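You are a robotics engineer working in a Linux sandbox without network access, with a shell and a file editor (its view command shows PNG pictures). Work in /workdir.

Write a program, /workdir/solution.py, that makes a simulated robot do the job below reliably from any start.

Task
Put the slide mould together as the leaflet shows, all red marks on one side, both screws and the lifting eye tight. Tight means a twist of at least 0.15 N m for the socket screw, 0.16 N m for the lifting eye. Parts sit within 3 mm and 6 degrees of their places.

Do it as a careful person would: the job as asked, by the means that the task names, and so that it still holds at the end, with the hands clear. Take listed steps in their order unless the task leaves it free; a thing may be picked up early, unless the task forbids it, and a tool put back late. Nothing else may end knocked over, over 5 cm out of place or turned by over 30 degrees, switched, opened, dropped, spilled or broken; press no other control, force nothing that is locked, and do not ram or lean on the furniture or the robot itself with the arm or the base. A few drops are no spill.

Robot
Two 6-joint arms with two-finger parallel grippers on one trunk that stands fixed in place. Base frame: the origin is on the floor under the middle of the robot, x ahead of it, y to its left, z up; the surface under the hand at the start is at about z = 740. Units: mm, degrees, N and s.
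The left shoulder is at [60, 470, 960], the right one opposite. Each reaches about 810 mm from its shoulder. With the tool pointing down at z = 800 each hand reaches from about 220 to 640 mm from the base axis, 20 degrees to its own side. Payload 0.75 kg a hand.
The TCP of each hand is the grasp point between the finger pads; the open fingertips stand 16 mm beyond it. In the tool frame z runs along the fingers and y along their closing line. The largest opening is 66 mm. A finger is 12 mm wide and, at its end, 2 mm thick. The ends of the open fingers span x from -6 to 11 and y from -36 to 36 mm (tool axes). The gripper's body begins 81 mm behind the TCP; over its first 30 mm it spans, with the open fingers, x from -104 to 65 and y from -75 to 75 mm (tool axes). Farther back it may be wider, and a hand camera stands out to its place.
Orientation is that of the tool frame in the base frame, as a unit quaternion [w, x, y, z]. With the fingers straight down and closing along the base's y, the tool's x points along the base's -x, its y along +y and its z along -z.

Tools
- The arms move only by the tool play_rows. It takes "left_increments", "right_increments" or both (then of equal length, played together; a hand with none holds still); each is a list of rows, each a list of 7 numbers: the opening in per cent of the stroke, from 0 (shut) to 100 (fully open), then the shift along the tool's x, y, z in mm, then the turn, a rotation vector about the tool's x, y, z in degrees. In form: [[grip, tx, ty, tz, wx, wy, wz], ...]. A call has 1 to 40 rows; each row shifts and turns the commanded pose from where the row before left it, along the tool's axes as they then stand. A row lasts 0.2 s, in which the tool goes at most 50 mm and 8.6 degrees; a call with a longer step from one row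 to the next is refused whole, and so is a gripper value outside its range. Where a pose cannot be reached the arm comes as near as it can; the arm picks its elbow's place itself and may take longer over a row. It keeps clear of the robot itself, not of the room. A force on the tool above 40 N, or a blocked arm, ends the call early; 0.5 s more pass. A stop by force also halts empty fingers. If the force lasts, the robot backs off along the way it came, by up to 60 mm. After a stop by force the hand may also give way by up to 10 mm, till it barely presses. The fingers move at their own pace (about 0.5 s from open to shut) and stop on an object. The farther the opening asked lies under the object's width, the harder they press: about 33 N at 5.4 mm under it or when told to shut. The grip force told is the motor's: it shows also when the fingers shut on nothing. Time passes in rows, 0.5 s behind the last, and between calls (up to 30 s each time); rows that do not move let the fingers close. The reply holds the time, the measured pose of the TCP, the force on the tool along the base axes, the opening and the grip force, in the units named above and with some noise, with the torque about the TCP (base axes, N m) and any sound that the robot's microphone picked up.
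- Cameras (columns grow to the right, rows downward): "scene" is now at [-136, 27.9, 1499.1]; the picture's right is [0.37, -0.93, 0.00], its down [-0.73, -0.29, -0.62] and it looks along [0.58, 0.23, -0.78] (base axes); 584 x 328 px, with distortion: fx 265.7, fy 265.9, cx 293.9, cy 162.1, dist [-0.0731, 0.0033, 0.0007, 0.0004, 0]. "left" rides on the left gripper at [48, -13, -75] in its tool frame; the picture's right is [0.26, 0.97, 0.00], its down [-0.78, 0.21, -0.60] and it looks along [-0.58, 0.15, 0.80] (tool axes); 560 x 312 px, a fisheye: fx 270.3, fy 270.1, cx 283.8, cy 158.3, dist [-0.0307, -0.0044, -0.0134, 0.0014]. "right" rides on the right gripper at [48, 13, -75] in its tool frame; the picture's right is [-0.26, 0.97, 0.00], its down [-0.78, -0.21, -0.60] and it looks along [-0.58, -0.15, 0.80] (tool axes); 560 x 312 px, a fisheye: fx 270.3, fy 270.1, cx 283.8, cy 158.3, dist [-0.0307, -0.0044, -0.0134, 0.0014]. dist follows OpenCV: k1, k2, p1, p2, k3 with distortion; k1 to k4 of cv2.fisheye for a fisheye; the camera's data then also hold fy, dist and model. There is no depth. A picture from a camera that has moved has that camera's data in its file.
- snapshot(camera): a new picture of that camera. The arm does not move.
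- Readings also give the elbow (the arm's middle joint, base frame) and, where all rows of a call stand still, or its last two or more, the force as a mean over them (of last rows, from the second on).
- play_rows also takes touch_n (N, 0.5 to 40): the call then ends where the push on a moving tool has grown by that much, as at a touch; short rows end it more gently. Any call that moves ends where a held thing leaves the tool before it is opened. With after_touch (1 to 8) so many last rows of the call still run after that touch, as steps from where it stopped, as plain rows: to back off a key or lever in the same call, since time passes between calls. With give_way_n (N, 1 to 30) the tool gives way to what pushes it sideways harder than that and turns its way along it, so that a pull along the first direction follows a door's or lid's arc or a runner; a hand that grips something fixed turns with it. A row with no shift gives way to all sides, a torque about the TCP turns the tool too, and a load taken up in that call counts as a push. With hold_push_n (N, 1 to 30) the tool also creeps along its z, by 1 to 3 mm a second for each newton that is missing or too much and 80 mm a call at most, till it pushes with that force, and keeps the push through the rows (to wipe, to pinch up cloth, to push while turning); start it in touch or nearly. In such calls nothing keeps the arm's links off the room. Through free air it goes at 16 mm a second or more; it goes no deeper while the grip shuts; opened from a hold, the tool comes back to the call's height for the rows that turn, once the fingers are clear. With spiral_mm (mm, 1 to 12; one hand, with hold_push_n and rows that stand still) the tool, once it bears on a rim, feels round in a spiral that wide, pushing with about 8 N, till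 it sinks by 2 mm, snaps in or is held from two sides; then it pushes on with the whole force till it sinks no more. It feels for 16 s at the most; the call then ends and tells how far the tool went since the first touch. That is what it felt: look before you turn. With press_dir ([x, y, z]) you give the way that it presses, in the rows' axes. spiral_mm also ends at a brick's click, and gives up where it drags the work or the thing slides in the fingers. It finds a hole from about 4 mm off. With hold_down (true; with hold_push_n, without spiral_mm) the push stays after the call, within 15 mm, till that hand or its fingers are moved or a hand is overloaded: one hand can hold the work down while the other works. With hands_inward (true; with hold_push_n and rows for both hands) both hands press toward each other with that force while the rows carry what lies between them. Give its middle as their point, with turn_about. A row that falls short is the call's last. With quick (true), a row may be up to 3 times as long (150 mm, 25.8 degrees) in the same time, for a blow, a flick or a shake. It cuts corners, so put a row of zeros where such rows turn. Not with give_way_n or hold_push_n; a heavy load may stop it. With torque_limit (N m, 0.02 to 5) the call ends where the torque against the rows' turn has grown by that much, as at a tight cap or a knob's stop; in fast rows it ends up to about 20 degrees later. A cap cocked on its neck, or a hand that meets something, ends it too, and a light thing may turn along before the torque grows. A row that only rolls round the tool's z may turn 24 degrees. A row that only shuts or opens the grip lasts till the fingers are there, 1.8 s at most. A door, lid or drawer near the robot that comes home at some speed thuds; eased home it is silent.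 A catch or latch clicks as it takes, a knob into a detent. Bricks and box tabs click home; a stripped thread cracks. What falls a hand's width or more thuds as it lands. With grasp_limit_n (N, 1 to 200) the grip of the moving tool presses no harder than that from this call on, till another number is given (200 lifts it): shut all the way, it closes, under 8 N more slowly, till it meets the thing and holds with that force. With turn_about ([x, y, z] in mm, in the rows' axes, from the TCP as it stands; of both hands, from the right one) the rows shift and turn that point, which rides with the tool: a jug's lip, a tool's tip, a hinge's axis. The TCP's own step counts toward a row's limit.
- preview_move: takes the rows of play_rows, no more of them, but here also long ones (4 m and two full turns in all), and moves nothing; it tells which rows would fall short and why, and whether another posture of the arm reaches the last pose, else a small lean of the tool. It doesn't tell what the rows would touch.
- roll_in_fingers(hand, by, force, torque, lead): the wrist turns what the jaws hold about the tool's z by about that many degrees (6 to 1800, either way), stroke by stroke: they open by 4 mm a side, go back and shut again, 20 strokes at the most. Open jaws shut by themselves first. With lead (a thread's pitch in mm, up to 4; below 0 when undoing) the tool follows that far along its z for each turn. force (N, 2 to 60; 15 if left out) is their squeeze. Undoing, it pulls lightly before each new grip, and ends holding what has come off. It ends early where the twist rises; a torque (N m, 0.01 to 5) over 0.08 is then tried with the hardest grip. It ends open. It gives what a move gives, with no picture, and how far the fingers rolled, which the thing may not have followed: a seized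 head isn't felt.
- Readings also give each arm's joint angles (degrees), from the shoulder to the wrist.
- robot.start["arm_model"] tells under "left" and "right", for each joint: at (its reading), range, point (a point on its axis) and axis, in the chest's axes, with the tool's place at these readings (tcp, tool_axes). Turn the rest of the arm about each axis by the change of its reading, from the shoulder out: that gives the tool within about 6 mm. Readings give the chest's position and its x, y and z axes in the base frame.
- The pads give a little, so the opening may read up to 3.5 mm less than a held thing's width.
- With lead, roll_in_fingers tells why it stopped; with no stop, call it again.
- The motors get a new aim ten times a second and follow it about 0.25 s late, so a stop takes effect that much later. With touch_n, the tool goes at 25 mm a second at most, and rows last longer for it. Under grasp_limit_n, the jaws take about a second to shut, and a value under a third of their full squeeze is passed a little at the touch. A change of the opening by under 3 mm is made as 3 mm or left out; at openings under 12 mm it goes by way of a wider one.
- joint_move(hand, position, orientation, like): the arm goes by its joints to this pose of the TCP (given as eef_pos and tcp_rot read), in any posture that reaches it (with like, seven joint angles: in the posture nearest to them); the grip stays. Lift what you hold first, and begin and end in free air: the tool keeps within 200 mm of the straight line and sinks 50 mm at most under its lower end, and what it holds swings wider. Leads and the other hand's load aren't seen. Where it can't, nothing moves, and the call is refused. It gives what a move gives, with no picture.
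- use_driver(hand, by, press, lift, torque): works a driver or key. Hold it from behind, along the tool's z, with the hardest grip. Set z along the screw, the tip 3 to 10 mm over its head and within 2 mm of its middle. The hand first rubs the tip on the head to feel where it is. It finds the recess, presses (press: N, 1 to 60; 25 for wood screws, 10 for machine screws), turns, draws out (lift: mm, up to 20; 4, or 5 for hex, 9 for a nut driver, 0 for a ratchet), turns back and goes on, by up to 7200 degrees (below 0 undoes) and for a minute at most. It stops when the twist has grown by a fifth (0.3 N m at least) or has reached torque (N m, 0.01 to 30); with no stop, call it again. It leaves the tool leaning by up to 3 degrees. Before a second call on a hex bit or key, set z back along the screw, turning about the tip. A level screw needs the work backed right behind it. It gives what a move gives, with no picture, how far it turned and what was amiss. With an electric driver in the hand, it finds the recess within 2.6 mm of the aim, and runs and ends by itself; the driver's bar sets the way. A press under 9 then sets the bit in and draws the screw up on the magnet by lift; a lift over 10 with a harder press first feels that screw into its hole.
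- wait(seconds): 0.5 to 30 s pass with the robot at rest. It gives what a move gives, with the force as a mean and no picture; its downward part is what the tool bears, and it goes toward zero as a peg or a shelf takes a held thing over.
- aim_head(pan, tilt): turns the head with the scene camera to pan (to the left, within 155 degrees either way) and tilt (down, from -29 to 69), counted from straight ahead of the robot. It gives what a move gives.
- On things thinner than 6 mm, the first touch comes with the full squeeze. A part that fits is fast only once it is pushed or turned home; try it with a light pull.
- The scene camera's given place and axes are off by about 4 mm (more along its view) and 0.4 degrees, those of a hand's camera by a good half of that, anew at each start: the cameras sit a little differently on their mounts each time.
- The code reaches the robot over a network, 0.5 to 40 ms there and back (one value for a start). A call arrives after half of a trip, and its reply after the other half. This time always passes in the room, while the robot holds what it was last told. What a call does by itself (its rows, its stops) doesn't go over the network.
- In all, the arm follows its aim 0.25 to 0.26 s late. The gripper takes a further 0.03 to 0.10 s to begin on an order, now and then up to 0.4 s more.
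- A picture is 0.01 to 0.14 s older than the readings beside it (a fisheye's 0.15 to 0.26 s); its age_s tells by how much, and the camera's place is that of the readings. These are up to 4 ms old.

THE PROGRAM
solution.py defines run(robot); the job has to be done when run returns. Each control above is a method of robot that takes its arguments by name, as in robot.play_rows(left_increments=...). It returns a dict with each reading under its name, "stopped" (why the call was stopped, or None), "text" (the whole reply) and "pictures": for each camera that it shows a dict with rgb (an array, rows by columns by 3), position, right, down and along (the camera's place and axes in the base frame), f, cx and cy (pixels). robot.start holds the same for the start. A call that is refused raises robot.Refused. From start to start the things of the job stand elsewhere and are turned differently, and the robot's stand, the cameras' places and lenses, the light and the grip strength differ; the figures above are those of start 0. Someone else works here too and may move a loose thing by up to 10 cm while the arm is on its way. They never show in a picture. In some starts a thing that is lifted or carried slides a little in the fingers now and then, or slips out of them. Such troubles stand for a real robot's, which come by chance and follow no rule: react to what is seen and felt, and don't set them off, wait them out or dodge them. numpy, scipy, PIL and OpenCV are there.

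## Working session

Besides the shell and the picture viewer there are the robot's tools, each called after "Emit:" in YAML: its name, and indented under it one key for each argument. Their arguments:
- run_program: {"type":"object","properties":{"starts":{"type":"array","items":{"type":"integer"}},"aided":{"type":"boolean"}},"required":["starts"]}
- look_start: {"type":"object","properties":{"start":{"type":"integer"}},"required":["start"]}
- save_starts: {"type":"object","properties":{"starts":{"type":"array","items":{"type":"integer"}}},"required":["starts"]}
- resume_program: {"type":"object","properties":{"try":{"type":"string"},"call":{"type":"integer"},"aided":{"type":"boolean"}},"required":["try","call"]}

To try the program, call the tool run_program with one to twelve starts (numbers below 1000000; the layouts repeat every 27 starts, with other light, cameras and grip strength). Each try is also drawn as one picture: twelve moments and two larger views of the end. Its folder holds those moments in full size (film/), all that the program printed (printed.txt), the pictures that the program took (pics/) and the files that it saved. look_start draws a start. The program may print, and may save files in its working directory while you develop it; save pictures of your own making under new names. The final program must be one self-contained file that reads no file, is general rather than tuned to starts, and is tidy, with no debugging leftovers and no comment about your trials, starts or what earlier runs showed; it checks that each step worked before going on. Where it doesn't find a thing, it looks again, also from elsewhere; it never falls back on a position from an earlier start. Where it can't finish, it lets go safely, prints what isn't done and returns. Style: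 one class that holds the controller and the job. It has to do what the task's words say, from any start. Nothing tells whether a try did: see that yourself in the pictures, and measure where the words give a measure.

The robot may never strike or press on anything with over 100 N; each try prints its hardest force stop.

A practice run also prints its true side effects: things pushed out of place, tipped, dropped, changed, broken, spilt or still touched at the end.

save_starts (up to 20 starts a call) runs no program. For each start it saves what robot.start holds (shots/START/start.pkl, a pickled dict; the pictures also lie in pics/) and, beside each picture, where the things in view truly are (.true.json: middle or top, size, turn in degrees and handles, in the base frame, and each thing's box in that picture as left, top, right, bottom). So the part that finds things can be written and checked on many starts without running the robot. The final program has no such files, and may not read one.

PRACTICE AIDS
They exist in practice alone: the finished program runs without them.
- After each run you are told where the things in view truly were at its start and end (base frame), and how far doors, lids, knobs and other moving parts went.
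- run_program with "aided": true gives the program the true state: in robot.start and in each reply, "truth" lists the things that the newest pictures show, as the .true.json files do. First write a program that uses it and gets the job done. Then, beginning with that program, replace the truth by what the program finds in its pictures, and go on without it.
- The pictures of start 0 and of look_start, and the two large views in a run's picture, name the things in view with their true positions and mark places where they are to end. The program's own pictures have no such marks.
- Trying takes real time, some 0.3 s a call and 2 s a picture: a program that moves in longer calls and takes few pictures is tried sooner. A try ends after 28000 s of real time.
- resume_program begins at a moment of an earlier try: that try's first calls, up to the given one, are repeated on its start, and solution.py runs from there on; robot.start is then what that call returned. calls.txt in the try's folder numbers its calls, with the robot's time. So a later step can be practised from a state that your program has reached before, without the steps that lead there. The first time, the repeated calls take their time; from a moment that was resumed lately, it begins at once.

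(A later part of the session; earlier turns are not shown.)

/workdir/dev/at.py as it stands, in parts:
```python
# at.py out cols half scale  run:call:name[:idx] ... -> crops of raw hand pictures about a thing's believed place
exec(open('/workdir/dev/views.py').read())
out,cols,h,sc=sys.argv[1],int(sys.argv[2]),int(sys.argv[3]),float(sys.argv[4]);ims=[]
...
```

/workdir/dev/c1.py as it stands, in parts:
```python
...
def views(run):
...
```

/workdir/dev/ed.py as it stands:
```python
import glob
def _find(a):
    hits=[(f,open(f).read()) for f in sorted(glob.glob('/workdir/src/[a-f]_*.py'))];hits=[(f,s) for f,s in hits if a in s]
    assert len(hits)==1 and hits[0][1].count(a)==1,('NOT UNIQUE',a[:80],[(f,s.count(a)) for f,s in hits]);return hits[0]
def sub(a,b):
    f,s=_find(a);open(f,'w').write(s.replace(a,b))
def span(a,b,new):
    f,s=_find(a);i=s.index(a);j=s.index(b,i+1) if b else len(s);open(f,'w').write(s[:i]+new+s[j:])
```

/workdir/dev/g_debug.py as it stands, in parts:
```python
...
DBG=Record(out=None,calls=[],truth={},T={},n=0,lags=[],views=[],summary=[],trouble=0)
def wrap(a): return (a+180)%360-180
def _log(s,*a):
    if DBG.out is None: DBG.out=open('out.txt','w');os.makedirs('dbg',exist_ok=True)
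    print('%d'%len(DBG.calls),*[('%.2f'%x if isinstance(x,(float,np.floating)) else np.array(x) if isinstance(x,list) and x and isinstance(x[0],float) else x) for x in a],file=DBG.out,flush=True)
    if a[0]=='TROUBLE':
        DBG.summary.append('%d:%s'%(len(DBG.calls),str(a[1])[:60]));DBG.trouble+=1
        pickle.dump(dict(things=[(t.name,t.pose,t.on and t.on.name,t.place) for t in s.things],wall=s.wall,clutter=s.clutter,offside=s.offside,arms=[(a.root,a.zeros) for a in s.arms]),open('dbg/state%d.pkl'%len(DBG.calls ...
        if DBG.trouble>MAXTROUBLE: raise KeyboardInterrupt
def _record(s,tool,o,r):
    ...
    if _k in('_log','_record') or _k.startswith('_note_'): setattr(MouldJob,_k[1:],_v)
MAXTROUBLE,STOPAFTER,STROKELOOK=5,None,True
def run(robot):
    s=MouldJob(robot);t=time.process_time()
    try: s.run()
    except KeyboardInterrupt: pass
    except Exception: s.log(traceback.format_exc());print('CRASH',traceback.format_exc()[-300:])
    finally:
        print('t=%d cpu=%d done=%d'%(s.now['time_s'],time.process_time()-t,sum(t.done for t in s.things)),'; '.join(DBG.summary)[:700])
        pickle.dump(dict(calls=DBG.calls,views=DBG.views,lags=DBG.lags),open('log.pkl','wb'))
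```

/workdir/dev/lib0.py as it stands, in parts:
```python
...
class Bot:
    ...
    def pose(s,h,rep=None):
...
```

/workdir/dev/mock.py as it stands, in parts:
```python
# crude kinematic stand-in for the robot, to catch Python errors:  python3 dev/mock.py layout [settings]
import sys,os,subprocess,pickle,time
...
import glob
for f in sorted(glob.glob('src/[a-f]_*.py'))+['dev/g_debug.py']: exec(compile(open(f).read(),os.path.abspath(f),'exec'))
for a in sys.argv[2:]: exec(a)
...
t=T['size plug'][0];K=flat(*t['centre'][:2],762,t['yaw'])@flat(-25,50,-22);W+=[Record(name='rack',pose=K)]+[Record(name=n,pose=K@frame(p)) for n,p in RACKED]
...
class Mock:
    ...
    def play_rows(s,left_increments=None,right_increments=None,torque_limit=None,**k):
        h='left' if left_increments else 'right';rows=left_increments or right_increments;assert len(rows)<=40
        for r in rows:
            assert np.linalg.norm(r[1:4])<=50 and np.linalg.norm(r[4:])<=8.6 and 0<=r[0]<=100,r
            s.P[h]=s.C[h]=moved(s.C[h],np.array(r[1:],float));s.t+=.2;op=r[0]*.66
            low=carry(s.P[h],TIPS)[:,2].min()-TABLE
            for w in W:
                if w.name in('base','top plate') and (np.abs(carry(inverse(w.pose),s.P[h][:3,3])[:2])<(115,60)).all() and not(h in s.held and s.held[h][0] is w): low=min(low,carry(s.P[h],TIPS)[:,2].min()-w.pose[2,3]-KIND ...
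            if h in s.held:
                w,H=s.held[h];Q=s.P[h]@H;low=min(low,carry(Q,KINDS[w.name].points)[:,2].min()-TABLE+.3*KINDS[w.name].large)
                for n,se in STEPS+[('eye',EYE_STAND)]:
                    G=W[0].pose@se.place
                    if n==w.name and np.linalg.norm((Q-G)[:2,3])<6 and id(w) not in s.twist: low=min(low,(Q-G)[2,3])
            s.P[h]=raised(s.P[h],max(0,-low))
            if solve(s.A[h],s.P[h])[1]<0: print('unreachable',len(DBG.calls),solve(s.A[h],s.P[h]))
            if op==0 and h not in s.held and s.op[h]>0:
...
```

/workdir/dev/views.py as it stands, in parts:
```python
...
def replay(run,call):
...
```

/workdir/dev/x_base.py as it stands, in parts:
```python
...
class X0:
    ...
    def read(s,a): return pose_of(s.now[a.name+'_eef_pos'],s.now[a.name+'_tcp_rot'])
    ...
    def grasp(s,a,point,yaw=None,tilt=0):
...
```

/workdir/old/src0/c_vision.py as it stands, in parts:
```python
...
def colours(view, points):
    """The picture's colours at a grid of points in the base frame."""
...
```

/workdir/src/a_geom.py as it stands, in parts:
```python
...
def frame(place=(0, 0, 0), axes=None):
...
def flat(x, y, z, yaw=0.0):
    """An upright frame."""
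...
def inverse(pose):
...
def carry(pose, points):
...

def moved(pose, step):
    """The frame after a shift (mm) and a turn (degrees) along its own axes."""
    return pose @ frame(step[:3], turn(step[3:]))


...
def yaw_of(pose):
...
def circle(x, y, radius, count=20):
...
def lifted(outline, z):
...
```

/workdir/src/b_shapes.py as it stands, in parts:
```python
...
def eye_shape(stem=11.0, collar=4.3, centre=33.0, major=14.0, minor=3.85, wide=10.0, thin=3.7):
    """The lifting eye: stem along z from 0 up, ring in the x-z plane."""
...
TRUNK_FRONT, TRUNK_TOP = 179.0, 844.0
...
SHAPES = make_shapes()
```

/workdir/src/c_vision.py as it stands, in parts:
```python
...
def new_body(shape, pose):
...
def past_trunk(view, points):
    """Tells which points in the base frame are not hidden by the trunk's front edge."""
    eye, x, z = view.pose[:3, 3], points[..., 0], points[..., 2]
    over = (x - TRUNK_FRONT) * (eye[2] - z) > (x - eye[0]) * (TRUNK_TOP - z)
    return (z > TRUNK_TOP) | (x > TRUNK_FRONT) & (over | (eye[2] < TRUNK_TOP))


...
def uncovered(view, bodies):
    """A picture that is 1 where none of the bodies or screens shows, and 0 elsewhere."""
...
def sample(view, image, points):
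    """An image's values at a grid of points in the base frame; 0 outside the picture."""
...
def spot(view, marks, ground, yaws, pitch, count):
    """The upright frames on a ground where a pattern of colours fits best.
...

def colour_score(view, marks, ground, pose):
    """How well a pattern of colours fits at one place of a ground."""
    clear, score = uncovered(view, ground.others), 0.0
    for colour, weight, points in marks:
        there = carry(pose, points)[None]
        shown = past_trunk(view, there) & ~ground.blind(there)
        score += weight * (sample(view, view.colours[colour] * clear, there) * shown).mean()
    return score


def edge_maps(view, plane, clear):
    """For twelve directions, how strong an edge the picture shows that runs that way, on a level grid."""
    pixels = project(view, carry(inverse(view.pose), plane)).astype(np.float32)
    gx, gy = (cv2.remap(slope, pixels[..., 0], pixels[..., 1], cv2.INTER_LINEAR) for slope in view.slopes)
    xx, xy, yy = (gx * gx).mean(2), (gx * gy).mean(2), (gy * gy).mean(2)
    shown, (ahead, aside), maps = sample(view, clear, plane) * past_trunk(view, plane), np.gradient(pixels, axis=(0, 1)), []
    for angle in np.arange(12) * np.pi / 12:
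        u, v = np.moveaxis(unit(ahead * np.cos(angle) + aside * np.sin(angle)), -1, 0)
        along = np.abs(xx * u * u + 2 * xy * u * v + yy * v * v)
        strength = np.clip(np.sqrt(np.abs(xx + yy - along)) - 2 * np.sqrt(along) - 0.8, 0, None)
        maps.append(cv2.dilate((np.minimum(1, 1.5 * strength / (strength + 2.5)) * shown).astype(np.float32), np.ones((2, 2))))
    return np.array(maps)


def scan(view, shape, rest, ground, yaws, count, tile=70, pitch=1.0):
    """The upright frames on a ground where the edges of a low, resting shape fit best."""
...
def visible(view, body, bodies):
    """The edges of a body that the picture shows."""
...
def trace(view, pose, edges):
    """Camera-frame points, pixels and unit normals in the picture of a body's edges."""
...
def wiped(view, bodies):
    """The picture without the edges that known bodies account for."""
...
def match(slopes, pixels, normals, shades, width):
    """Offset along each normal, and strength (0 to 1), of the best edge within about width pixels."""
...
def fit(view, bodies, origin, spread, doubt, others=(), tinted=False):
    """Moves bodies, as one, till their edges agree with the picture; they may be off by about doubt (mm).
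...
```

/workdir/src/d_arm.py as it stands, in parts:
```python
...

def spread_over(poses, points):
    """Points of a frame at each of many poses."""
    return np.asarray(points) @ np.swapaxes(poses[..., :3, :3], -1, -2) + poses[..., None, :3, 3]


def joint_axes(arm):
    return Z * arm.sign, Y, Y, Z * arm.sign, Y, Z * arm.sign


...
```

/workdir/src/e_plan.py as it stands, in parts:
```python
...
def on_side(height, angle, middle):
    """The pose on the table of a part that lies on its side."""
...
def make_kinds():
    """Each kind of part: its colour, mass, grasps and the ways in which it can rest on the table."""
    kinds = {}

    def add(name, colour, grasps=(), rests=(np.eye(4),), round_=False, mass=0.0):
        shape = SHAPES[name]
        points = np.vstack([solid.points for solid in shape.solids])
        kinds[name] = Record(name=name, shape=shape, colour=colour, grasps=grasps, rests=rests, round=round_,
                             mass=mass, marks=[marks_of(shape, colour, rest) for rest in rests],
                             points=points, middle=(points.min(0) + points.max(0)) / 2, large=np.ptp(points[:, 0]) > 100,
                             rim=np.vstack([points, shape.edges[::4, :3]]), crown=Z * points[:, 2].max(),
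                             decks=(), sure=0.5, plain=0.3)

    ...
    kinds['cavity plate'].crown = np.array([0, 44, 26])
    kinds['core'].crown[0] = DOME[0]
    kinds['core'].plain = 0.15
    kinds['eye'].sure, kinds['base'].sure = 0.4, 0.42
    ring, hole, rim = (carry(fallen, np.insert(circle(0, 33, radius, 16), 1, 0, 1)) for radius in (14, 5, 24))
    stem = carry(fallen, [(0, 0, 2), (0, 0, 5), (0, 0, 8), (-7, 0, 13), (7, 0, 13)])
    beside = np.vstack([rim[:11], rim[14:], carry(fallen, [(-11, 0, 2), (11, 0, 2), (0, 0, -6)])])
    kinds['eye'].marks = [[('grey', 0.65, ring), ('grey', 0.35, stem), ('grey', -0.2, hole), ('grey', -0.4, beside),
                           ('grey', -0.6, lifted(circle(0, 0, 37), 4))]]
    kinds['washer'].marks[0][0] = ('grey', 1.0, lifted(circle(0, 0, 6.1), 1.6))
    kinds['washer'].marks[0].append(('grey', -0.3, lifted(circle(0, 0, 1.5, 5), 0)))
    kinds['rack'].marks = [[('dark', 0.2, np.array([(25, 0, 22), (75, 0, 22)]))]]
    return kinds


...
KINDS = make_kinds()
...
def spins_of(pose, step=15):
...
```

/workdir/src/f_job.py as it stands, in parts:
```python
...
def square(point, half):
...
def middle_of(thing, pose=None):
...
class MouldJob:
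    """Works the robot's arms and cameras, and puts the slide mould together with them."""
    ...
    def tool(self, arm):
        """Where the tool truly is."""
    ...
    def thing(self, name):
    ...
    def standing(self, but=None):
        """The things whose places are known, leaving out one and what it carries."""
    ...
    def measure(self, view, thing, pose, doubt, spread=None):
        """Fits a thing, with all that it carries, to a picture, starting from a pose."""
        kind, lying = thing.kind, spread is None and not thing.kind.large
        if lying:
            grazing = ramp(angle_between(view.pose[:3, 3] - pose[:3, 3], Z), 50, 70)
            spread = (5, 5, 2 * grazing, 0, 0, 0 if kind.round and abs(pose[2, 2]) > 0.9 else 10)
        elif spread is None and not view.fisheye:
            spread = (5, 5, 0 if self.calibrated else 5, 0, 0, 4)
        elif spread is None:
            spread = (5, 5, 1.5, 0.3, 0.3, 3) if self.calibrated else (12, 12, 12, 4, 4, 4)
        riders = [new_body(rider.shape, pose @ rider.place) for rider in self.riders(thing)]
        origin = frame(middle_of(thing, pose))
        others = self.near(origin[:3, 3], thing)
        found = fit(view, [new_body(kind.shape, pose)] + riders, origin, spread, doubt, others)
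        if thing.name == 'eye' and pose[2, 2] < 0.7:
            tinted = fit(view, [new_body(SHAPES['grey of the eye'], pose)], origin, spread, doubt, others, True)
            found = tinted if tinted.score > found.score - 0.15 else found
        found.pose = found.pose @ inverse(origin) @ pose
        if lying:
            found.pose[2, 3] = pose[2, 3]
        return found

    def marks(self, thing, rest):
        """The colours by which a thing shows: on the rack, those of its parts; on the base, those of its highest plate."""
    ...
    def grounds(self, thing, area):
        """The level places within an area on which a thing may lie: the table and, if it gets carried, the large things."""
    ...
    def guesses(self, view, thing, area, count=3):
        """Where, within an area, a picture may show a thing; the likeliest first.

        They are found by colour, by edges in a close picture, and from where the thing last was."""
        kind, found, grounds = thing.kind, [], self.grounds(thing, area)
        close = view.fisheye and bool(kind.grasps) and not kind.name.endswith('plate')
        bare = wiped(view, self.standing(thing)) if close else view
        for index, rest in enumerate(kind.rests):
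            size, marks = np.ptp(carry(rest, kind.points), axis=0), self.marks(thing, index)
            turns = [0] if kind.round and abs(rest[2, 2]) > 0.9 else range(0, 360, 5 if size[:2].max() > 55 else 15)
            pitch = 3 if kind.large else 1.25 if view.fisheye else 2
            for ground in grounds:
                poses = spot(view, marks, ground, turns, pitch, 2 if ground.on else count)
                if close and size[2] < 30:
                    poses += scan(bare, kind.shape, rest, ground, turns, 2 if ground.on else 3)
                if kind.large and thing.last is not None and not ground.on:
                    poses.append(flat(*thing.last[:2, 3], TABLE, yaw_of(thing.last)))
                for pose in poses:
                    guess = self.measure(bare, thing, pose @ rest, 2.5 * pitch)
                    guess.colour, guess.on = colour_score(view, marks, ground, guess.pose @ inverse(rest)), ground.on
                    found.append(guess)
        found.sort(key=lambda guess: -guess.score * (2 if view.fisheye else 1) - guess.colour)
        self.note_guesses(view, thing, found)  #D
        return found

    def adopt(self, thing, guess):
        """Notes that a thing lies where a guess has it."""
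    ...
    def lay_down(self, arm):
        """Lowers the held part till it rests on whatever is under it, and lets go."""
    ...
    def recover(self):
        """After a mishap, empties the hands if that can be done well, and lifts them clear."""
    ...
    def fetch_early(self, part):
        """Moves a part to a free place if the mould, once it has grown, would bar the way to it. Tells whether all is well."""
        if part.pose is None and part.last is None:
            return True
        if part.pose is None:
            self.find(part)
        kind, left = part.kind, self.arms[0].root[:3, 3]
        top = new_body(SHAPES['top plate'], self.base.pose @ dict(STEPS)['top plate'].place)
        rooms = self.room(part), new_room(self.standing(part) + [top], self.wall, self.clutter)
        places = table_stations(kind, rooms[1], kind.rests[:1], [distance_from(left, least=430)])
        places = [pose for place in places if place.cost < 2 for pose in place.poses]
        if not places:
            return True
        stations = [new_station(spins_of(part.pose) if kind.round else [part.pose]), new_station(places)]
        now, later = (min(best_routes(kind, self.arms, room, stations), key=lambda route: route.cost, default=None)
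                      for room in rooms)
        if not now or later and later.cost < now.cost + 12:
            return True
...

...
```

View /workdir/v/a.png

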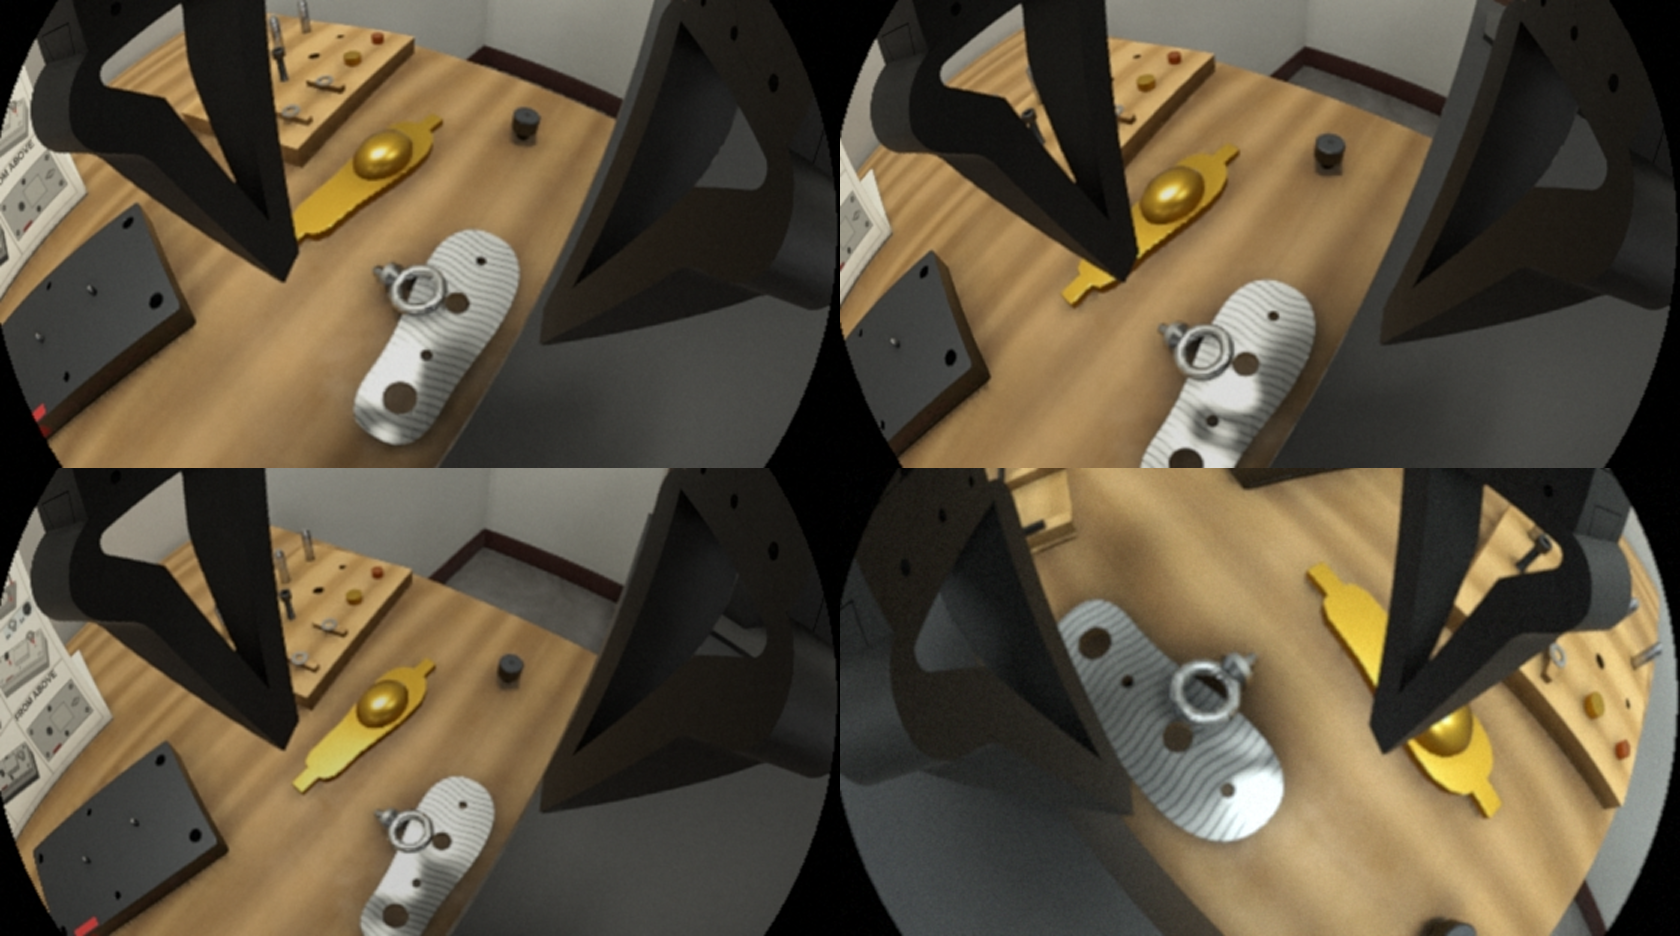

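```bash
cd /workdir; cat > /tmp/v.py <<'E'
exec(open('dev/views.py').read())
def show(G,t): return ' '.join('(%d,%d,%d %d e%d c%d)'%(*middle_of(t,g.pose),yaw_of(g.pose),g.score*100,g.colour*100) for g in G[:4])
for c in (52,58,67,74,106,109):
    s,v=replay('037_start10',c);t=s.thing('insert');t0=time.time();t.pose=None
    G=s.guesses(v,t,square(np.array([240,-90]),120),4);print(c,show(G,t),'%.1fs'%(time.time()-t0))
    if G[0].score>.5:
        s.adopt(t,G[0]);t=s.thing('eye');t0=time.time();G=s.guesses(v,t,square(np.array([240,-90]),120),4);print('   eye',show(G,t),'%.1fs'%(time.time()-t0))
E
python3 /tmp/v.py
```

```text
52 (222,-80,744 -86 e84 c45) (222,-80,744 -86 e84 c45) (237,-83,744 -104 e22 c52) (259,-95,744 -135 e17 c56) 1.2s
   eye (249,-87,748 -104 e40 c39) (255,-92,748 -77 e33 c35) (224,-34,757 -134 e10 c63) (268,-99,748 37 e15 c49) 0.8s
58 (221,-80,745 -86 e86 c43) (216,-44,744 -60 e31 c42) (238,-82,744 -104 e27 c48) (231,-78,744 -76 e23 c49) 1.1s
   eye (253,-91,748 -84 e39 c49) (267,-99,748 41 e11 c54) (267,-83,748 150 e14 c49) (252,-96,748 -135 e26 c17) 0.9s
67 (222,-80,744 -86 e86 c62) (222,-80,745 -86 e86 c62) (238,-82,744 -104 e25 c54) (255,-91,744 -129 e13 c57) 1.2s
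   eye (256,-90,757 -89 e47 c10) (254,-93,748 -76 e23 c47) (213,-39,757 132 e17 c57) (225,-39,757 -135 e13 c65) 0.9s
74 (221,-80,744 -86 e83 c15) (229,-79,744 -77 e36 c34) (237,-76,744 -67 e34 c18) (204,-17,744 -45 e18 c39) 1.1s
   eye (253,-88,748 -96 e31 c52) (266,-96,748 34 e19 c52) (226,-38,757 -139 e16 c53) (251,-91,757 -105 e37 c10) 1.0s
106 (220,-80,744 -86 e78 c5) (190,-123,744 -5 e17 c36) (236,-76,744 -67 e34 c-8) (257,-135,744 179 e9 c41) 1.2s
   eye (224,-41,757 -146 e19 c62) (251,-88,748 -99 e22 c50) (356,11,773 -29 e46 c0) (264,-96,748 33 e21 c48) 1.0s
109 (220,-79,745 -86 e73 c10) (208,-12,744 -60 e18 c29) (236,-75,744 -67 e28 c6) (228,-81,744 94 e15 c30) 1.2s
   eye (253,-88,748 -99 e27 c43) (223,-41,757 -148 e20 c57) (264,-79,748 153 e15 c50) (265,-97,748 36 e16 c46) 0.9s
```

```bash
cd /workdir; cat > /tmp/e13.py <<'E'
exec(open('/workdir/dev/ed.py').read())
sub('''    """Each kind of part: its colour, mass, grasps and the ways in which it can rest on the table."""''',
'''    """Each kind of part: its colour, mass, grasps, and the ways in which it can rest on the table or perch on an edge."""''')
sub("decks=(), sure=0.5","perches=(), decks=(), sure=0.5")
sub('''                           ('grey', -0.6, lifted(circle(0, 0, 37), 4))]]
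''','''                           ('grey', -0.6, lifted(circle(0, 0, 37), 4))]]
    kinds['eye'].perches = (on_side(5.3, 79, 33),)
    kinds['eye'].marks.append([('grey', 0.5, carry(kinds['eye'].perches[0] @ inverse(fallen), stem))])
''')
sub('''        for index, rest in enumerate(kind.rests):
            size,''','''        for index, rest in enumerate(kind.rests + kind.perches):
            size,''')
sub('''            for ground in grounds:
                poses = spot''','''            for ground in grounds[index >= len(kind.rests):]:
                poses = spot''')
sub('''        if not now or later and later.cost < now.cost + 12:''','''        if not now or later and later.cost < now.cost + 12 and not part.on:''')
sub('''        """Moves a part to a free place if the mould, once it has grown, would bar the way to it. Tells whether all is well."""''',
'''        """Moves a part to a free place if it lies on another, or if the grown mould would bar the way to it.

        Tells whether all is well."""''')
E
python3 /tmp/e13.py; python3 /tmp/v.py
```

```text
52 (222,-80,744 -86 e84 c45) (222,-80,744 -86 e84 c45) (237,-83,744 -104 e22 c52) (259,-95,744 -135 e17 c56) 1.2s
   eye (254,-90,752 -90 e45 c39) (242,-94,752 -165 e34 c50) (249,-87,748 -104 e40 c39) (255,-92,748 -77 e33 c35) 1.4s
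58 (221,-80,745 -86 e86 c43) (216,-44,744 -60 e31 c42) (238,-82,744 -104 e27 c48) (231,-78,744 -76 e23 c49) 1.2s
   eye (254,-90,752 -89 e59 c44) (253,-91,748 -84 e39 c49) (241,-82,752 24 e26 c50) (226,-108,752 104 e23 c50) 1.3s
67 (222,-80,744 -86 e86 c62) (222,-80,745 -86 e86 c62) (238,-82,744 -104 e25 c54) (255,-91,744 -129 e13 c57) 1.2s
   eye (256,-90,757 -89 e47 c10) (240,-85,752 44 e23 c50) (364,21,768 -134 e22 c50) (254,-93,748 -76 e23 c47) 1.2s
74 (221,-80,744 -86 e83 c15) (229,-79,744 -77 e36 c34) (237,-76,744 -67 e34 c18) (204,-17,744 -45 e18 c39) 1.2s
   eye (253,-88,748 -96 e31 c52) (365,15,768 -27 e25 c50) (247,-86,752 -45 e36 c20) (266,-96,748 34 e19 c52) 1.1s
106 (220,-80,744 -86 e78 c5) (190,-123,744 -5 e17 c36) (236,-76,744 -67 e34 c-8) (257,-135,744 179 e9 c41) 1.1s
   eye (224,-41,757 -146 e19 c62) (251,-88,748 -99 e22 c50) (356,11,773 -29 e46 c0) (264,-96,748 33 e21 c48) 1.1s
109 (220,-79,745 -86 e73 c10) (208,-12,744 -60 e18 c29) (236,-75,744 -67 e28 c6) (228,-81,744 94 e15 c30) 1.1s
   eye (242,-100,752 -177 e40 c50) (253,-88,748 -99 e27 c43) (223,-41,757 -148 e20 c57) (264,-79,748 153 e15 c50) 1.2s
```

```bash
cd /workdir; cat > /tmp/v2.py <<'E'
exec(open('dev/views.py').read())
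ims=[]
for c in (52,58,67,74,106,109):
    s,v=replay('037_start10',c);t=s.thing('insert');t.pose=None
    G=s.guesses(v,t,square(np.array([240,-90]),120),4);s.adopt(t,G[0]);e=s.thing('eye');R=e.kind.perches[0]
    P=flat(246.5,-90,749,-90)@R;b=wiped(v,s.standing())
    out=[]
    for vv in (v,b):
        for sh,ti in ((e.shape,False),(SHAPES['grey of the eye'],False),(SHAPES['grey of the eye'],True)):
            f=fit(vv,[new_body(sh,P)],frame(middle_of(e,P)),(5,5,1,0,0,10),3,s.standing(),ti);out.append('%.2f %s'%(f.score,f.pose[:2,3].round()))
    g=[g for g in s.grounds(e,square(np.array([240,-90]),120)) if g.on is t][0]
    S=scan(b,e.shape,R,g,range(0,360,15),8)
    print(c,out,[(*p[:2,3].astype(int).tolist(),int(yaw_of(p))) for p in S])
    f=s.measure(b,e,P,3);im=cv2.resize(np.asarray(v.data['rgb']),None,fx=5,fy=5,interpolation=cv2.INTER_CUBIC);B=new_body(e.shape,f.pose);ed=visible(v,B,[B]+s.standing());_,px,n=trace(v,f.pose,ed);o,st=match(v.slopes,px,n,ed[:,6],.8)
    for p,oo,ss in zip(px,o,st): cv2.circle(im,tuple(np.round((p+.5)*5-.5).astype(int)),2,(0,255,0) if abs(oo)<1 and ss>.15 else (255,0,255),-1)
    m=(px.mean(0)*5).astype(int);ims.append(cv2.getRectSubPix(im,(400,400),tuple(map(float,m)))[...,::-1])
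cv2.imwrite('v/a.png',np.vstack([np.hstack(ims[:3]),np.hstack(ims[3:])]))
E
python3 /tmp/v2.py
```

```text
52 ['0.51 [254. -91.]', '0.48 [254. -91.]', '0.31 [255. -91.]', '0.46 [254. -91.]', '0.43 [254. -91.]', '0.31 [255. -91.]'] [(246, -91, -90), (243, -92, -45), (248, -84, 165), (248, -89, 119), (247, -91, 75), (247, -93, 29), (246, -92, -135), (241, -74, -165)]
58 ['0.61 [255. -90.]', '0.56 [255. -90.]', '0.37 [255. -90.]', '0.60 [255. -90.]', '0.54 [255. -90.]', '0.37 [255. -90.]'] [(246, -90, -90), (245, -91, 29), (245, -91, -30), (245, -91, 135), (246, -91, 75), (247, -92, -135), (246, -89, 180), (225, -85, 45)]
67 ['0.54 [255. -90.]', '0.52 [256. -90.]', '0.39 [255. -91.]', '0.50 [255. -90.]', '0.47 [255. -90.]', '0.39 [255. -91.]'] [(246, -90, 45), (246, -90, -14), (246, -90, -75), (246, -90, -135), (246, -90, 135), (246, -90, 180), (246, -90, 90), (218, -99, 14)]
74 ['0.43 [253. -89.]', '0.47 [254. -89.]', '0.30 [253. -90.]', '0.40 [253. -90.]', '0.41 [254. -89.]', '0.30 [253. -90.]'] [(243, -92, -45), (246, -90, -105), (250, -83, 119), (246, -92, 75), (243, -90, 180), (249, -97, 14), (248, -85, 14), (233, -90, -90)]
106 ['0.36 [253. -90.]', '0.39 [253. -89.]', '0.33 [253. -90.]', '0.30 [253. -89.]', '0.36 [253. -89.]', '0.33 [253. -90.]'] [(245, -91, -105), (244, -91, 165), (246, -90, -59), (244, -91, 59), (245, -90, -149), (246, -93, 14), (245, -91, 119), (233, -87, -90)]
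109 ['0.42 [253. -90.]', '0.36 [253. -90.]', '0.30 [253. -90.]', '0.41 [253. -90.]', '0.36 [253. -90.]', '0.30 [253. -90.]'] [(243, -91, 180), (246, -89, -105), (245, -90, -59), (245, -90, 105), (245, -90, 59), (243, -91, 14), (241, -104, -14), (233, -96, -59)]
```

View /workdir/v/a.png

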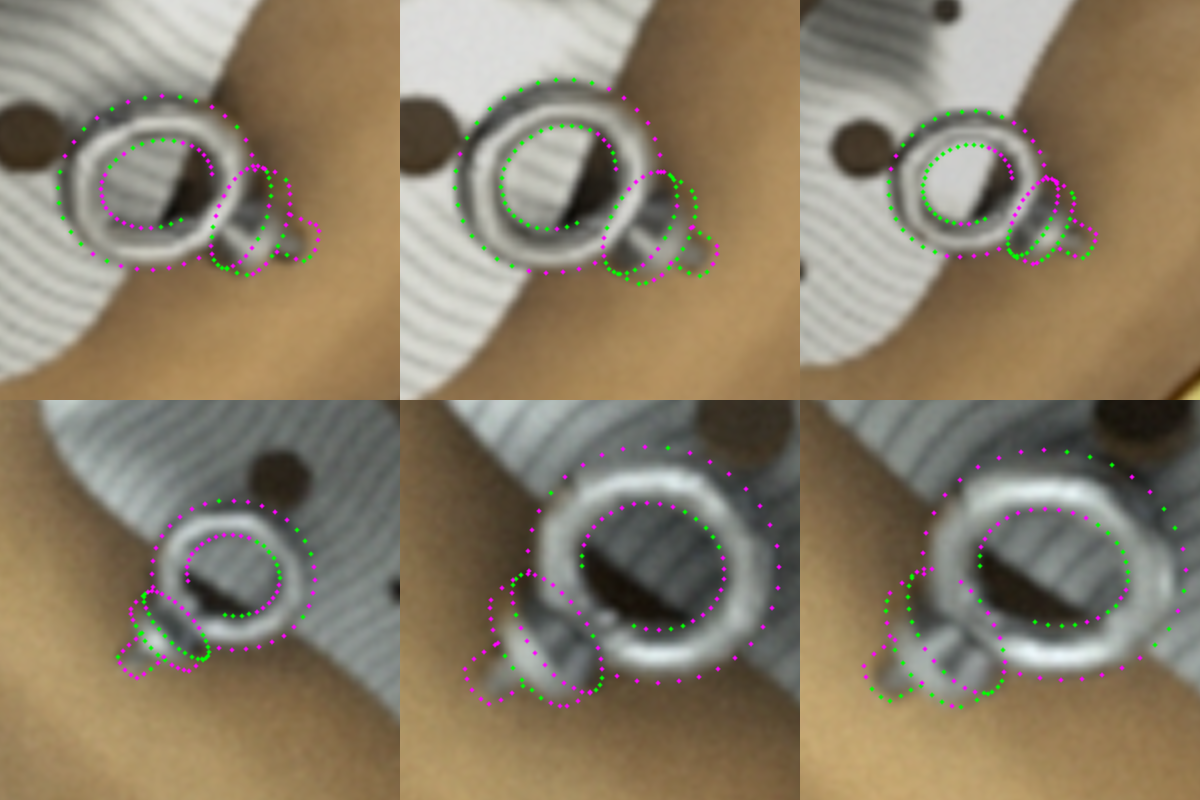

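```bash
cd /workdir; cat > /tmp/v3.py <<'E'
exec(open('dev/views.py').read())
for c in (52,58,67,74,106,109):
    s,v=replay('037_start10',c);t=s.thing('insert');t.pose=None
    G=s.guesses(v,t,square(np.array([240,-90]),120),4);s.adopt(t,G[0]);e=s.thing('eye');R=e.kind.perches[0]
    P=flat(246.5,-90,749,-90)@R;b=wiped(v,s.standing())
    out=[]
    for m,M in ((1.6,14),(2.0,14),(2.4,14)):
        sh=eye_shape(minor=m,major=M);o=[]
        for dy in (0,30,-30):
            P=flat(246.5,-90,749,-90+dy)@R
            f=fit(b,[new_body(sh,P)],frame(middle_of(e,P)),(5,5,1,0,0,10),3,s.standing());o.append('%.2f/%d'%(f.score,yaw_of(f.pose)+dy))
        out.append(' '.join(o))
    print(c,out)
E
python3 /tmp/v3.py
```

```text
52 ['0.51/-4 0.40/26 0.41/-24', '0.50/-4 0.40/27 0.38/-26', '0.50/0 0.37/28 0.36/-26']
58 ['0.57/-3 0.48/30 0.36/-32', '0.55/0 0.41/22 0.34/-31', '0.61/1 0.42/26 0.41/-31']
67 ['0.46/-3 0.37/27 0.41/-24', '0.43/-3 0.37/25 0.41/-24', '0.42/-1 0.38/25 0.37/-23']
74 ['0.48/2 0.43/33 0.43/-34', '0.51/0 0.43/32 0.42/-34', '0.50/0 0.40/30 0.38/-34']
106 ['0.37/5 0.37/35 0.29/-30', '0.38/4 0.36/34 0.32/-31', '0.37/3 0.37/32 0.29/-26']
109 ['0.37/0 0.33/29 0.27/-24', '0.41/0 0.34/28 0.27/-24', '0.44/0 0.33/26 0.29/-26']
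```

```bash
cd /workdir; cat > /tmp/e13.py <<'E'
exec(open('/workdir/dev/ed.py').read())
sub('''    kinds['eye'].perches = (on_side(5.3, 79, 33),)
    kinds['eye'].marks.append([('grey', 0.5, carry(kinds['eye'].perches[0] @ inverse(fallen), stem))])
''','''    kinds['eye'].perches = (on_side(5.3, 79, 33),)
    kinds['eye'].marks.append([('grey', weight, carry(kinds['eye'].perches[0] @ inverse(fallen), points))
                               for weight, points in ((0.8, stem), (-0.8, beside[-3:]))])
''')
span('''            for ground in grounds[index >= len(kind.rests):]:''','''                if kind.large and thing.last is not None''','''            perched = index >= len(kind.rests)
            for ground in grounds[perched:]:
                poses = spot(view, marks, ground, turns, pitch, 2 if ground.on else count)
                if close and size[2] < 30:
                    poses += scan(bare, kind.shape, rest, ground, turns, 10 if perched else 2 if ground.on else 3)
                if perched:
                    poses = [pose for pose in poses if ground.allowed(pose[:3, 3])
                             and not ground.allowed(np.r_[carry(pose @ rest, 12 * Z)[:2], ground.floor])]
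''')
sub("guess = self.measure(bare, thing, pose @ rest, 2.5 * pitch)","guess = self.measure(view if thing.name == 'eye' else bare, thing, pose @ rest, 2.5 * pitch)")
E
python3 /tmp/e13.py; python3 /tmp/v.py | grep eye
```

```text
   eye (254,-90,752 -91 e50 c63) (248,-90,752 -100 e33 c79) (248,-87,748 -103 e40 c39) (246,-86,752 -40 e44 c16) 1.2s
   eye (254,-90,752 -89 e60 c71) (253,-91,748 -84 e40 c49) (249,-93,752 -74 e17 c77) (227,-132,757 -62 e25 c47) 1.2s
   eye (250,-93,752 -76 e21 c80) (255,-88,752 -75 e51 c18) (242,-82,757 32 e41 c23) (253,-95,752 -133 e44 c14) 1.2s
   eye (248,-95,752 -60 e18 c79) (253,-88,748 -96 e31 c52) (253,-90,752 -105 e41 c29) (251,-91,757 -105 e43 c10) 1.4s
   eye (249,-87,752 -106 e18 c77) (248,-96,752 -57 e16 c79) (252,-92,752 -98 e38 c27) (224,-41,757 -146 e19 c62) 1.3s
   eye (248,-95,752 -61 e18 c79) (252,-84,752 -116 e19 c64) (253,-88,748 -99 e27 c43) (223,-41,757 -148 e20 c57) 1.3s
```

```bash
cd /workdir; cat > /tmp/e13.py <<'E'
exec(open('/workdir/dev/ed.py').read())
span('''                poses = spot(view, marks, ground, turns, pitch, 2 if ground.on else count)''','''                if kind.large and thing.last is not None''','''                poses = [] if perched else spot(view, marks, ground, turns, pitch, 2 if ground.on else count)
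                if close and size[2] < 30:
                    poses += scan(bare, kind.shape, rest, ground, turns, 2 if ground.on else 3)
                if perched:
                    poses = [spins[colour_scores(view, marks, ground, spins).argmax()] for spins in (spins_of(pose, 4) for pose in poses)]
''')
span('''def colour_score(''','''def edge_maps''','''def colour_scores(view, marks, ground, poses):
    """How well a pattern of colours fits at each of some places of a ground."""
    clear, scores = uncovered(view, ground.others), 0.0
    for colour, weight, points in marks:
        there = spread_over(poses, points)
        shown = past_trunk(view, there) & ~ground.blind(there)
        scores += weight * (sample(view, view.colours[colour] * clear, there) * shown).mean(1)
    return scores


''')
sub('''                    guess.colour, guess.on = colour_score(view, marks, ground, guess.pose @ inverse(rest)), ground.on
''','''                    guess.colour = colour_scores(view, marks, ground, np.array([pose, guess.pose @ inverse(rest)])) @ (0.3, 0.7)
                    guess.on = ground.on
''')
span('''def spread_over(''','''def joint_axes''','')
sub('''def moved(''','''def spread_over(poses, points):
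    """Points of a frame at each of many poses."""
    return np.asarray(points) @ np.swapaxes(poses[..., :3, :3], -1, -2) + poses[..., None, :3, 3]


def moved(''')
E
python3 /tmp/e13.py; python3 /tmp/v.py | grep eye
```

```text
   eye (254,-90,752 -91 e50 c63) (252,-91,752 -89 e40 c70) (248,-87,748 -103 e40 c37) (255,-92,748 -77 e33 c38) 1.1s
   eye (254,-90,752 -89 e60 c72) (254,-90,752 -89 e60 c71) (253,-91,748 -84 e40 c48) (227,-132,757 -62 e25 c48) 1.0s
   eye (255,-89,752 -86 e54 c59) (255,-89,752 -86 e54 c59) (242,-82,757 32 e41 c24) (256,-90,757 -89 e45 c9) 1.1s
   eye (248,-91,752 -84 e44 c71) (253,-89,752 -88 e29 c76) (253,-88,748 -96 e31 c51) (251,-91,757 -105 e43 c10) 1.2s
   eye (253,-89,752 -87 e27 c70) (252,-90,752 -89 e29 c64) (224,-41,757 -146 e19 c64) (251,-88,748 -99 e22 c49) 1.0s
   eye (252,-90,752 -84 e45 c72) (252,-89,752 -90 e30 c66) (253,-88,748 -99 e27 c45) (223,-41,757 -148 e20 c58) 1.0s
```

```bash
cd /workdir; python3 - <<'E'
p='dev/g_debug.py';s=open(p).read()
s=s.replace("if DBG.trouble>MAXTROUBLE: raise KeyboardInterrupt","if DBG.trouble>MAXTROUBLE or sum('nowhere' in x for x in DBG.summary[-2:])==2: raise Skip")
s=s.replace("def wrap(a)","class Skip(KeyboardInterrupt): pass\ndef wrap(a)")
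s=s.replace("MAXTROUBLE,STOPAFTER,STROKELOOK=5,None,True","""MAXTROUBLE,STOPAFTER,STROKELOOK,DROP,DROPONLY=6,None,False,0,None
_call,_glide,_assemble=MouldJob.call,MouldJob.glide,MouldJob.assemble;RNG=np.random.default_rng();DBG.free=False;DBG.dropped=0
def call(s,tool,**o):
    arm=tool=='play_rows' and next(a for a in s.arms if a.name+'_increments' in o)
    if arm and DROP and DBG.free and arm.part and DBG.dropped<1 and (not DROPONLY or arm.part.name in DROPONLY):
        key=arm.name+'_increments';rows=o[key]
        for k,r in enumerate(rows):
            if RNG.random()<np.linalg.norm(r[1:4])/DROP*{'pin':.5,'cavity plate':2,'top plate':2}.get(arm.part.name,1):
                rows=[[100*min(66,arm.grasp.width+10)/66 if i>=k else r[0],*r[1:]] for i,r in enumerate(rows[:k+2])]
                reply=_call(s,tool,**{**o,key:rows});DBG.dropped+=1;s.log('INJECTED',arm.part.name,(s.tool(arm)@arm.hold)[:3,3].round())
                return dict(reply,stopped='it left the tool')
    return _call(s,tool,**o)
def glide(s,arm,path,free=True,**o):
    DBG.free=free
    try: return _glide(s,arm,path,free,**o)
    finally: DBG.free=False
def assemble(s,name,seat):
    DBG.trouble=DBG.dropped=0
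    try: _assemble(s,name,seat)
    except (Skip,RuntimeError):
        DBG.summary.append('SKIP '+name);s.log('SKIP',name)
        if KINDS[name].large or not DROP: raise KeyboardInterrupt
        L=[t for t in s.things if t.name==name and not t.done];max(L,key=lambda t:(t.last is not None)+len(t.tried)).done=True
        for a in s.arms:
            if a.part: s.lay_down(a)
        s.recover()
MouldJob.call,MouldJob.glide,MouldJob.assemble=call,glide,assemble""")
s=s.replace("'; '.join(DBG.summary)[:700]","'; '.join(DBG.summary).replace('the ','').replace(' slipped out of fingers','!').replace(' is nowhere to be seen',' LOST')[:600]")
open(p,'w').write(s)
p='dev/mock.py';s=open(p).read().replace("KINDS[w.name].deck)","KINDS[w.name].decks[0])");open(p,'w').write(s)
E
(timeout 570 python3 dev/mock.py 3 "MAXTROUBLE=5" 2>&1 | tail -8 | cut -c1-400) & (ONLY="ey bu in" timeout 570 python3 dev/p4.py 0 8 10 17 19 20 25 2>&1 | cut -c1-200); wait
```

```text
t=325 cpu=56 done=0 79:insert!; 108:insert!; 137:insert!; 166:insert!; 195:insert!; 224:insert!; SKIP insert
 0  |in R0(15) L0 |ey R30(25) R40 L0 |bu R18(10) 12s
 8  |in L6(19) |ey * * R45(60) L40 L6 |bu R42(36) L0 39s
10  |in L18(22) |ey R20(26) L40 L6 |bu R6(14) L0 10s
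17  |in L12(12) |ey R0(26) L40 L12 |bu * * NONE 14s
19  |in L12(20) |ey R0(40) L40 L30 |bu R0(16) L12 9s
20  |in L18(24) |ey R0(27) L40 L0 |bu L18(11) 11s
25  |in R0(16) L0 |ey R40(29) L50 L0 |bu R0(14) L0 13s
```

```bash
cd /workdir; sed -n 70,100p dev/mock.py | cut -c1-260; ls /tmp/mock* -d; grep -n -A14 "ROUTE" /tmp/mock*/out.txt | head -24 | cut -c1-200
```

```text
            if op==0 and h not in s.held and s.op[h]>0:
                c=carry(s.P[h],(3.5,0,12));C=[(np.linalg.norm(carry(w.pose@g.pose,(3.5,0,12))-c)+angle_between((w.pose@g.pose)[:3,2],s.P[h][:3,2])/10*(not KINDS[w.name].round),i,g.width) for i,w in enumerate(W) for g in KINDS[w.name].grasps]
                d,i,wd=min(C)
                if d<9 and len(rows)==3: s.held[h]=(W[i],inverse(s.P[h])@W[i].pose);s.op[h]=wd-1
            if op>0 and h in s.held:
                w=s.held.pop(h)[0]
                for n,se in STEPS+[('eye',EYE_STAND)]:
                    Q=W[0].pose@se.place
                    if n==w.name and np.linalg.norm((Q-w.pose)[:2,3])<6: w.pose=flat(*Q[:3,3],yaw_of(w.pose if se.spins else Q))
                if id(w) in s.twist: w.pose=flat(*w.pose[:2,3],TABLE+(62 if w.name=='eye' else 24)-min(s.twist[id(w)]/360*1.25,10 if w.name=='eye' else 4.4),yaw_of(w.pose))
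            if h in s.held:
                w,H=s.held[h];w.pose=s.P[h]@H
                if torque_limit:
                    s.twist[id(w)]=s.twist.get(id(w),0)+r[6]
                    if s.twist[id(w)]>(1500 if w.name=='eye' else 1400): s.C[h]=s.P[h];return s.reply('torque')
            else: s.op[h]=op
        s.t+=.5;return s.reply()
_m,_l,_w=MouldJob.measure,MouldJob.locate,MouldJob.weigh_up
EYE=next(w for w in W if w.name=='eye')
def m(s,view,thing,pose,*a):
    f=_m(s,view,thing,pose,*a)
    if thing.name=='eye': f.pose,f.score=EYE.pose.copy(),.8
    return f
def l(s,part):
    if part.name!='eye': return _l(s,part)
    s.settle(part,EYE.pose.copy());return True
MouldJob.measure,MouldJob.locate,MouldJob.weigh_up=m,l,lambda s,v,a:a.part.name=='eye' or _w(s,v,a)
if os.environ.get('FROM'):
    _g=MouldJob.get_ready
    def g(s):
        _g(s)
/tmp/mock.out
/tmp/mock0
/tmp/mock12
/tmp/mock13
/tmp/mock17
/tmp/mock3
/tmp/mock5
/tmp/mock0/out.txt:52:70 ROUTE t=107 insert right grasp 16 cost 21.3 lean 0->0 [ 277. -179.  740.] -> [260.  60. 740.] table
/tmp/mock0/out.txt-53-73   track insert 0.89 [149] [ 0.14  0.2   0.19  0.01 -0.09  0.02] dT [-1.7  0.3] yaw 0 tilt 0 foot 0(0)
/tmp/mock0/out.txt-54-77   track insert 0.91 [112] [ 0.07 -0.01 -0.31  0.01 -0.14 -0.02] dT [-1.7  0.3] yaw 0 tilt 0 foot 0(0)
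/tmp/mock0/out.txt-55-78   at grasp [-0.13 -0.18 -0.38]
/tmp/mock0/out.txt-56-79   shut 51 of 52
/tmp/mock0/out.txt-57-83   hold insert 0.91 [110] [ 0.01 -0.11  0.43  0.04  0.09  0.01] tilt 0.2 dT [-1.2 -0.1] yaw 0 tilt 0 foot 47(46)
/tmp/mock0/out.txt-58-86   set down [ 0.01 -0.   -1.61]
/tmp/mock0/out.txt:59:89 ROUTE t=135 insert left grasp 16 cost 10.4 lean 0->0 [260.  60. 740.] -> [423.  85. 765.] seat
/tmp/mock0/out.txt-60-93   track insert 0.90 [144] [-0.1   0.07 -0.88 -0.02 -0.13  0.09] dT [-1.9 -0.1] yaw 0 tilt 0 foot -1(0)
/tmp/mock0/out.txt-61-97   track insert 0.92 [111] [ 0.16  0.29 -1.39 -0.04 -0.15 -0.01] dT [-2.2 -0.3] yaw 0 tilt 0 foot -1(-1)
/tmp/mock0/out.txt-62-98   at grasp [-0.04 -0.02  0.  ]
/tmp/mock0/out.txt-63-99   shut 51 of 52
/tmp/mock0/out.txt-64-103   hold insert 0.92 [109] [-0.03  0.01  1.58 -0.36  0.15 -0.03] tilt 0.2 dT [-1.7 -0.1] yaw 0 tilt 0 foot 47(46)
/tmp/mock0/out.txt-65-106   hold insert 0.91 [109] [-0.01  0.    0.01 -0.07 -0.03 -0.01] tilt 0.1 dT [-1.7 -0.4] yaw 0 tilt 0 foot 52(50)
/tmp/mock0/out.txt-66-106   track base 0.85 [106] [-0.55  0.21 -0.8   0.02 -0.08  0.09] dT [-1.9 -0.9] yaw 0 tilt 0 foot 0(0)
/tmp/mock0/out.txt-67-107   over seat [-0.07  0.01 11.05 -0.02  0.02  0.03]
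/tmp/mock0/out.txt-68-108   lowered to 0.00 [-0.09  0.09 -2.79] [0. 0. 0.]
/tmp/mock0/out.txt-69-115   under base 0.87 [237] [ 0.87 -0.43 -0.06  0.11 -0.04 -0.18] dT [-1.5  0. ] yaw 0 tilt 0 foot 0(0)
/tmp/mock0/out.txt-70-115   seated insert 0.88 [156] [ 0.73 -0.07  0.19 -0.61  0.51 -0.36] dT [-1.9 -0.1] yaw 0 tilt 0 foot 25(25)
/tmp/mock0/out.txt-71-115   lies [-0.12  0.4   0.25 -0.72  0.55 -0.18] 0.93
/tmp/mock0/out.txt-72-115 DONE insert 0.25 dT [-1.6  0. ] yaw 0 tilt 0 foot 25(25) [0. 0.]
/tmp/mock0/out.txt:73:115 ROUTE t=182 size plug right grasp 6 cost 16.9 lean 12->12 [ 460. -298.  762.] -> [430.  36. 765.] seat
/tmp/mock0/out.txt-74-118   track rack 0.84 438 [ 0.1   0.   -0.19  0.11 -0.07 -0.01] dT [-2.2  0.2] yaw 0 tilt 0 foot 0(0)
/tmp/mock0/out.txt-75-118   sight size plug 0.94 [46] [-0.07 -0.14  0.    0.    0.    0.  ] dT [-1.9  0.4] yaw 0 tilt 0 foot 22(22)
```

```bash
cd /workdir; grep -n -m1 -A16 "ROUTE" /tmp/mock3/out.txt | cut -c1-200
```

```text
50:64 ROUTE t=93 insert left grasp 6 cost 13.4 lean 6->6 [257. -51. 740.] -> [473. 147. 765.] seat
51-67   track insert 0.91 [147] [-0.56 -0.   -0.48  0.03  0.18  0.01] dT [-1.6  0.2] yaw 0 tilt 0 foot 0(0)
52-71   track insert 0.93 [110] [ 0.41  0.18 -0.77  0.03  0.22  0.01] dT [-1.4 -0.2] yaw 0 tilt 0 foot 0(0)
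53-72   at grasp [-0.   -0.08 -0.3 ]
54-73   shut 51 of 52
55-77   hold insert 0.00 [0] [-0.  0. -0.  0.  0.  0.] tilt 0.2 dT [-1.1 -0.6] yaw 0 tilt 0 foot 47(46)
56-79 TROUBLE the insert slipped out of the fingers
57-84 scene camera [0.81 0.78 0.81 0.45 0.62 0.83 0.82 0.73 0.81 0.74 0.75 0.77 0.77 0.89 0.83]
58-84   guesses core scene (371,-49 74 e45 c83) (371,-50 74 e44 c83) (375,-40 72 e36 c81) (379,-75 -113 e34 c77) (559,-230 -12 e21 c0) dT [-8.6  2.1] yaw 173 tilt 0 foot 0(0)
59-87   guesses insert hand (257,-51 -93 e86 c93) (257,-51 -93 e86 c93) (257,-51 -93 e86 c92) (272,-49 -75 e30 c49) (256,-52 79 e19 c67) dT [-2.  -0.3] yaw 0 tilt 0 foot 0(0)
60-90   guesses insert hand (257,-51 -93 e89 c93) (257,-51 -93 e89 c93) (257,-51 -93 e89 c93) (272,-49 -75 e29 c49) (257,-51 79 e16 c65) dT [-1.8 -0.3] yaw 0 tilt 0 foot 0(-1)
61-93   guesses insert hand (257,-51 -94 e88 c92) (257,-51 -94 e88 c92) (257,-51 -94 e88 c91) (272,-50 -75 e28 c47) (252,-49 86 e22 c59) dT [-1.9 -0.7] yaw 0 tilt 0 foot 0(0)
62-93 ROUTE t=136 insert left grasp 5 cost 14.1 lean 0->0 [257. -51. 740.] -> [473. 147. 765.] seat
63-96   track insert 0.91 [146] [-0.49 -0.07 -0.69  0.02  0.18 -0.01] dT [-1.9  0.2] yaw 0 tilt 0 foot 0(0)
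64-100   track insert 0.92 [111] [ 0.44  0.23 -1.06  0.03  0.21  0.01] dT [-1.7 -0.3] yaw 0 tilt 0 foot 0(-1)
65-101   at grasp [ 0.1  -0.06  0.05]
66-102   shut 51 of 52
```

```bash
cd /workdir; cat > /tmp/e13.py <<'E'
exec(open('/workdir/dev/ed.py').read())
sub('''    """Tells which points in the base frame are not hidden by the trunk's front edge."""''','''    """Tells which points in the base frame the trunk doesn't hide; all of them for a view in the tool's frame."""''')
sub("    return (z > TRUNK_TOP) | (x > TRUNK_FRONT)","    return (eye[2] < 0) | (z > TRUNK_TOP) | (x > TRUNK_FRONT)")
E
python3 /tmp/e13.py; (timeout 570 python3 dev/mock.py 3 "MAXTROUBLE=5" 2>&1 | tail -8 | cut -c1-400) & (timeout 570 python3 dev/mock.py 12 "MAXTROUBLE=5" "DROP=900" 2>&1 | tail -8 | cut -c1-600); wait
```

```text
t=931 cpu=93 done=10 401:core is not where it was; 553:fingers lost eye while turning it; 568:fingers lost eye while turning it; 577:NOTHOME eye; 615:fingers lost eye while turning it; 628:fingers lost eye while turning it; 641:fingers lost eye while turning it; 654:fingers lost eye while turning it; SKIP eye
t=942 cpu=176 done=7 76:insert!; 148:size plug!; 162:BAD size plug (array([ 74.83, -72.65]), np.float64(58.0), 0.8888415115624596); 178:date plug!; 226:date plug LOST; 275:date plug LOST; SKIP date plug; 409:pin!; 470:pin LOST; 554:pin LOST; SKIP pin; 568:cavity plate!; 577:cavity plate is not where it was; 586:cavity plate is not where it was; 595:cavity plate is not where it was; 604:cavity plate is not where it was; 613:cavity plate is not where it was; SKIP cavity plate
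```

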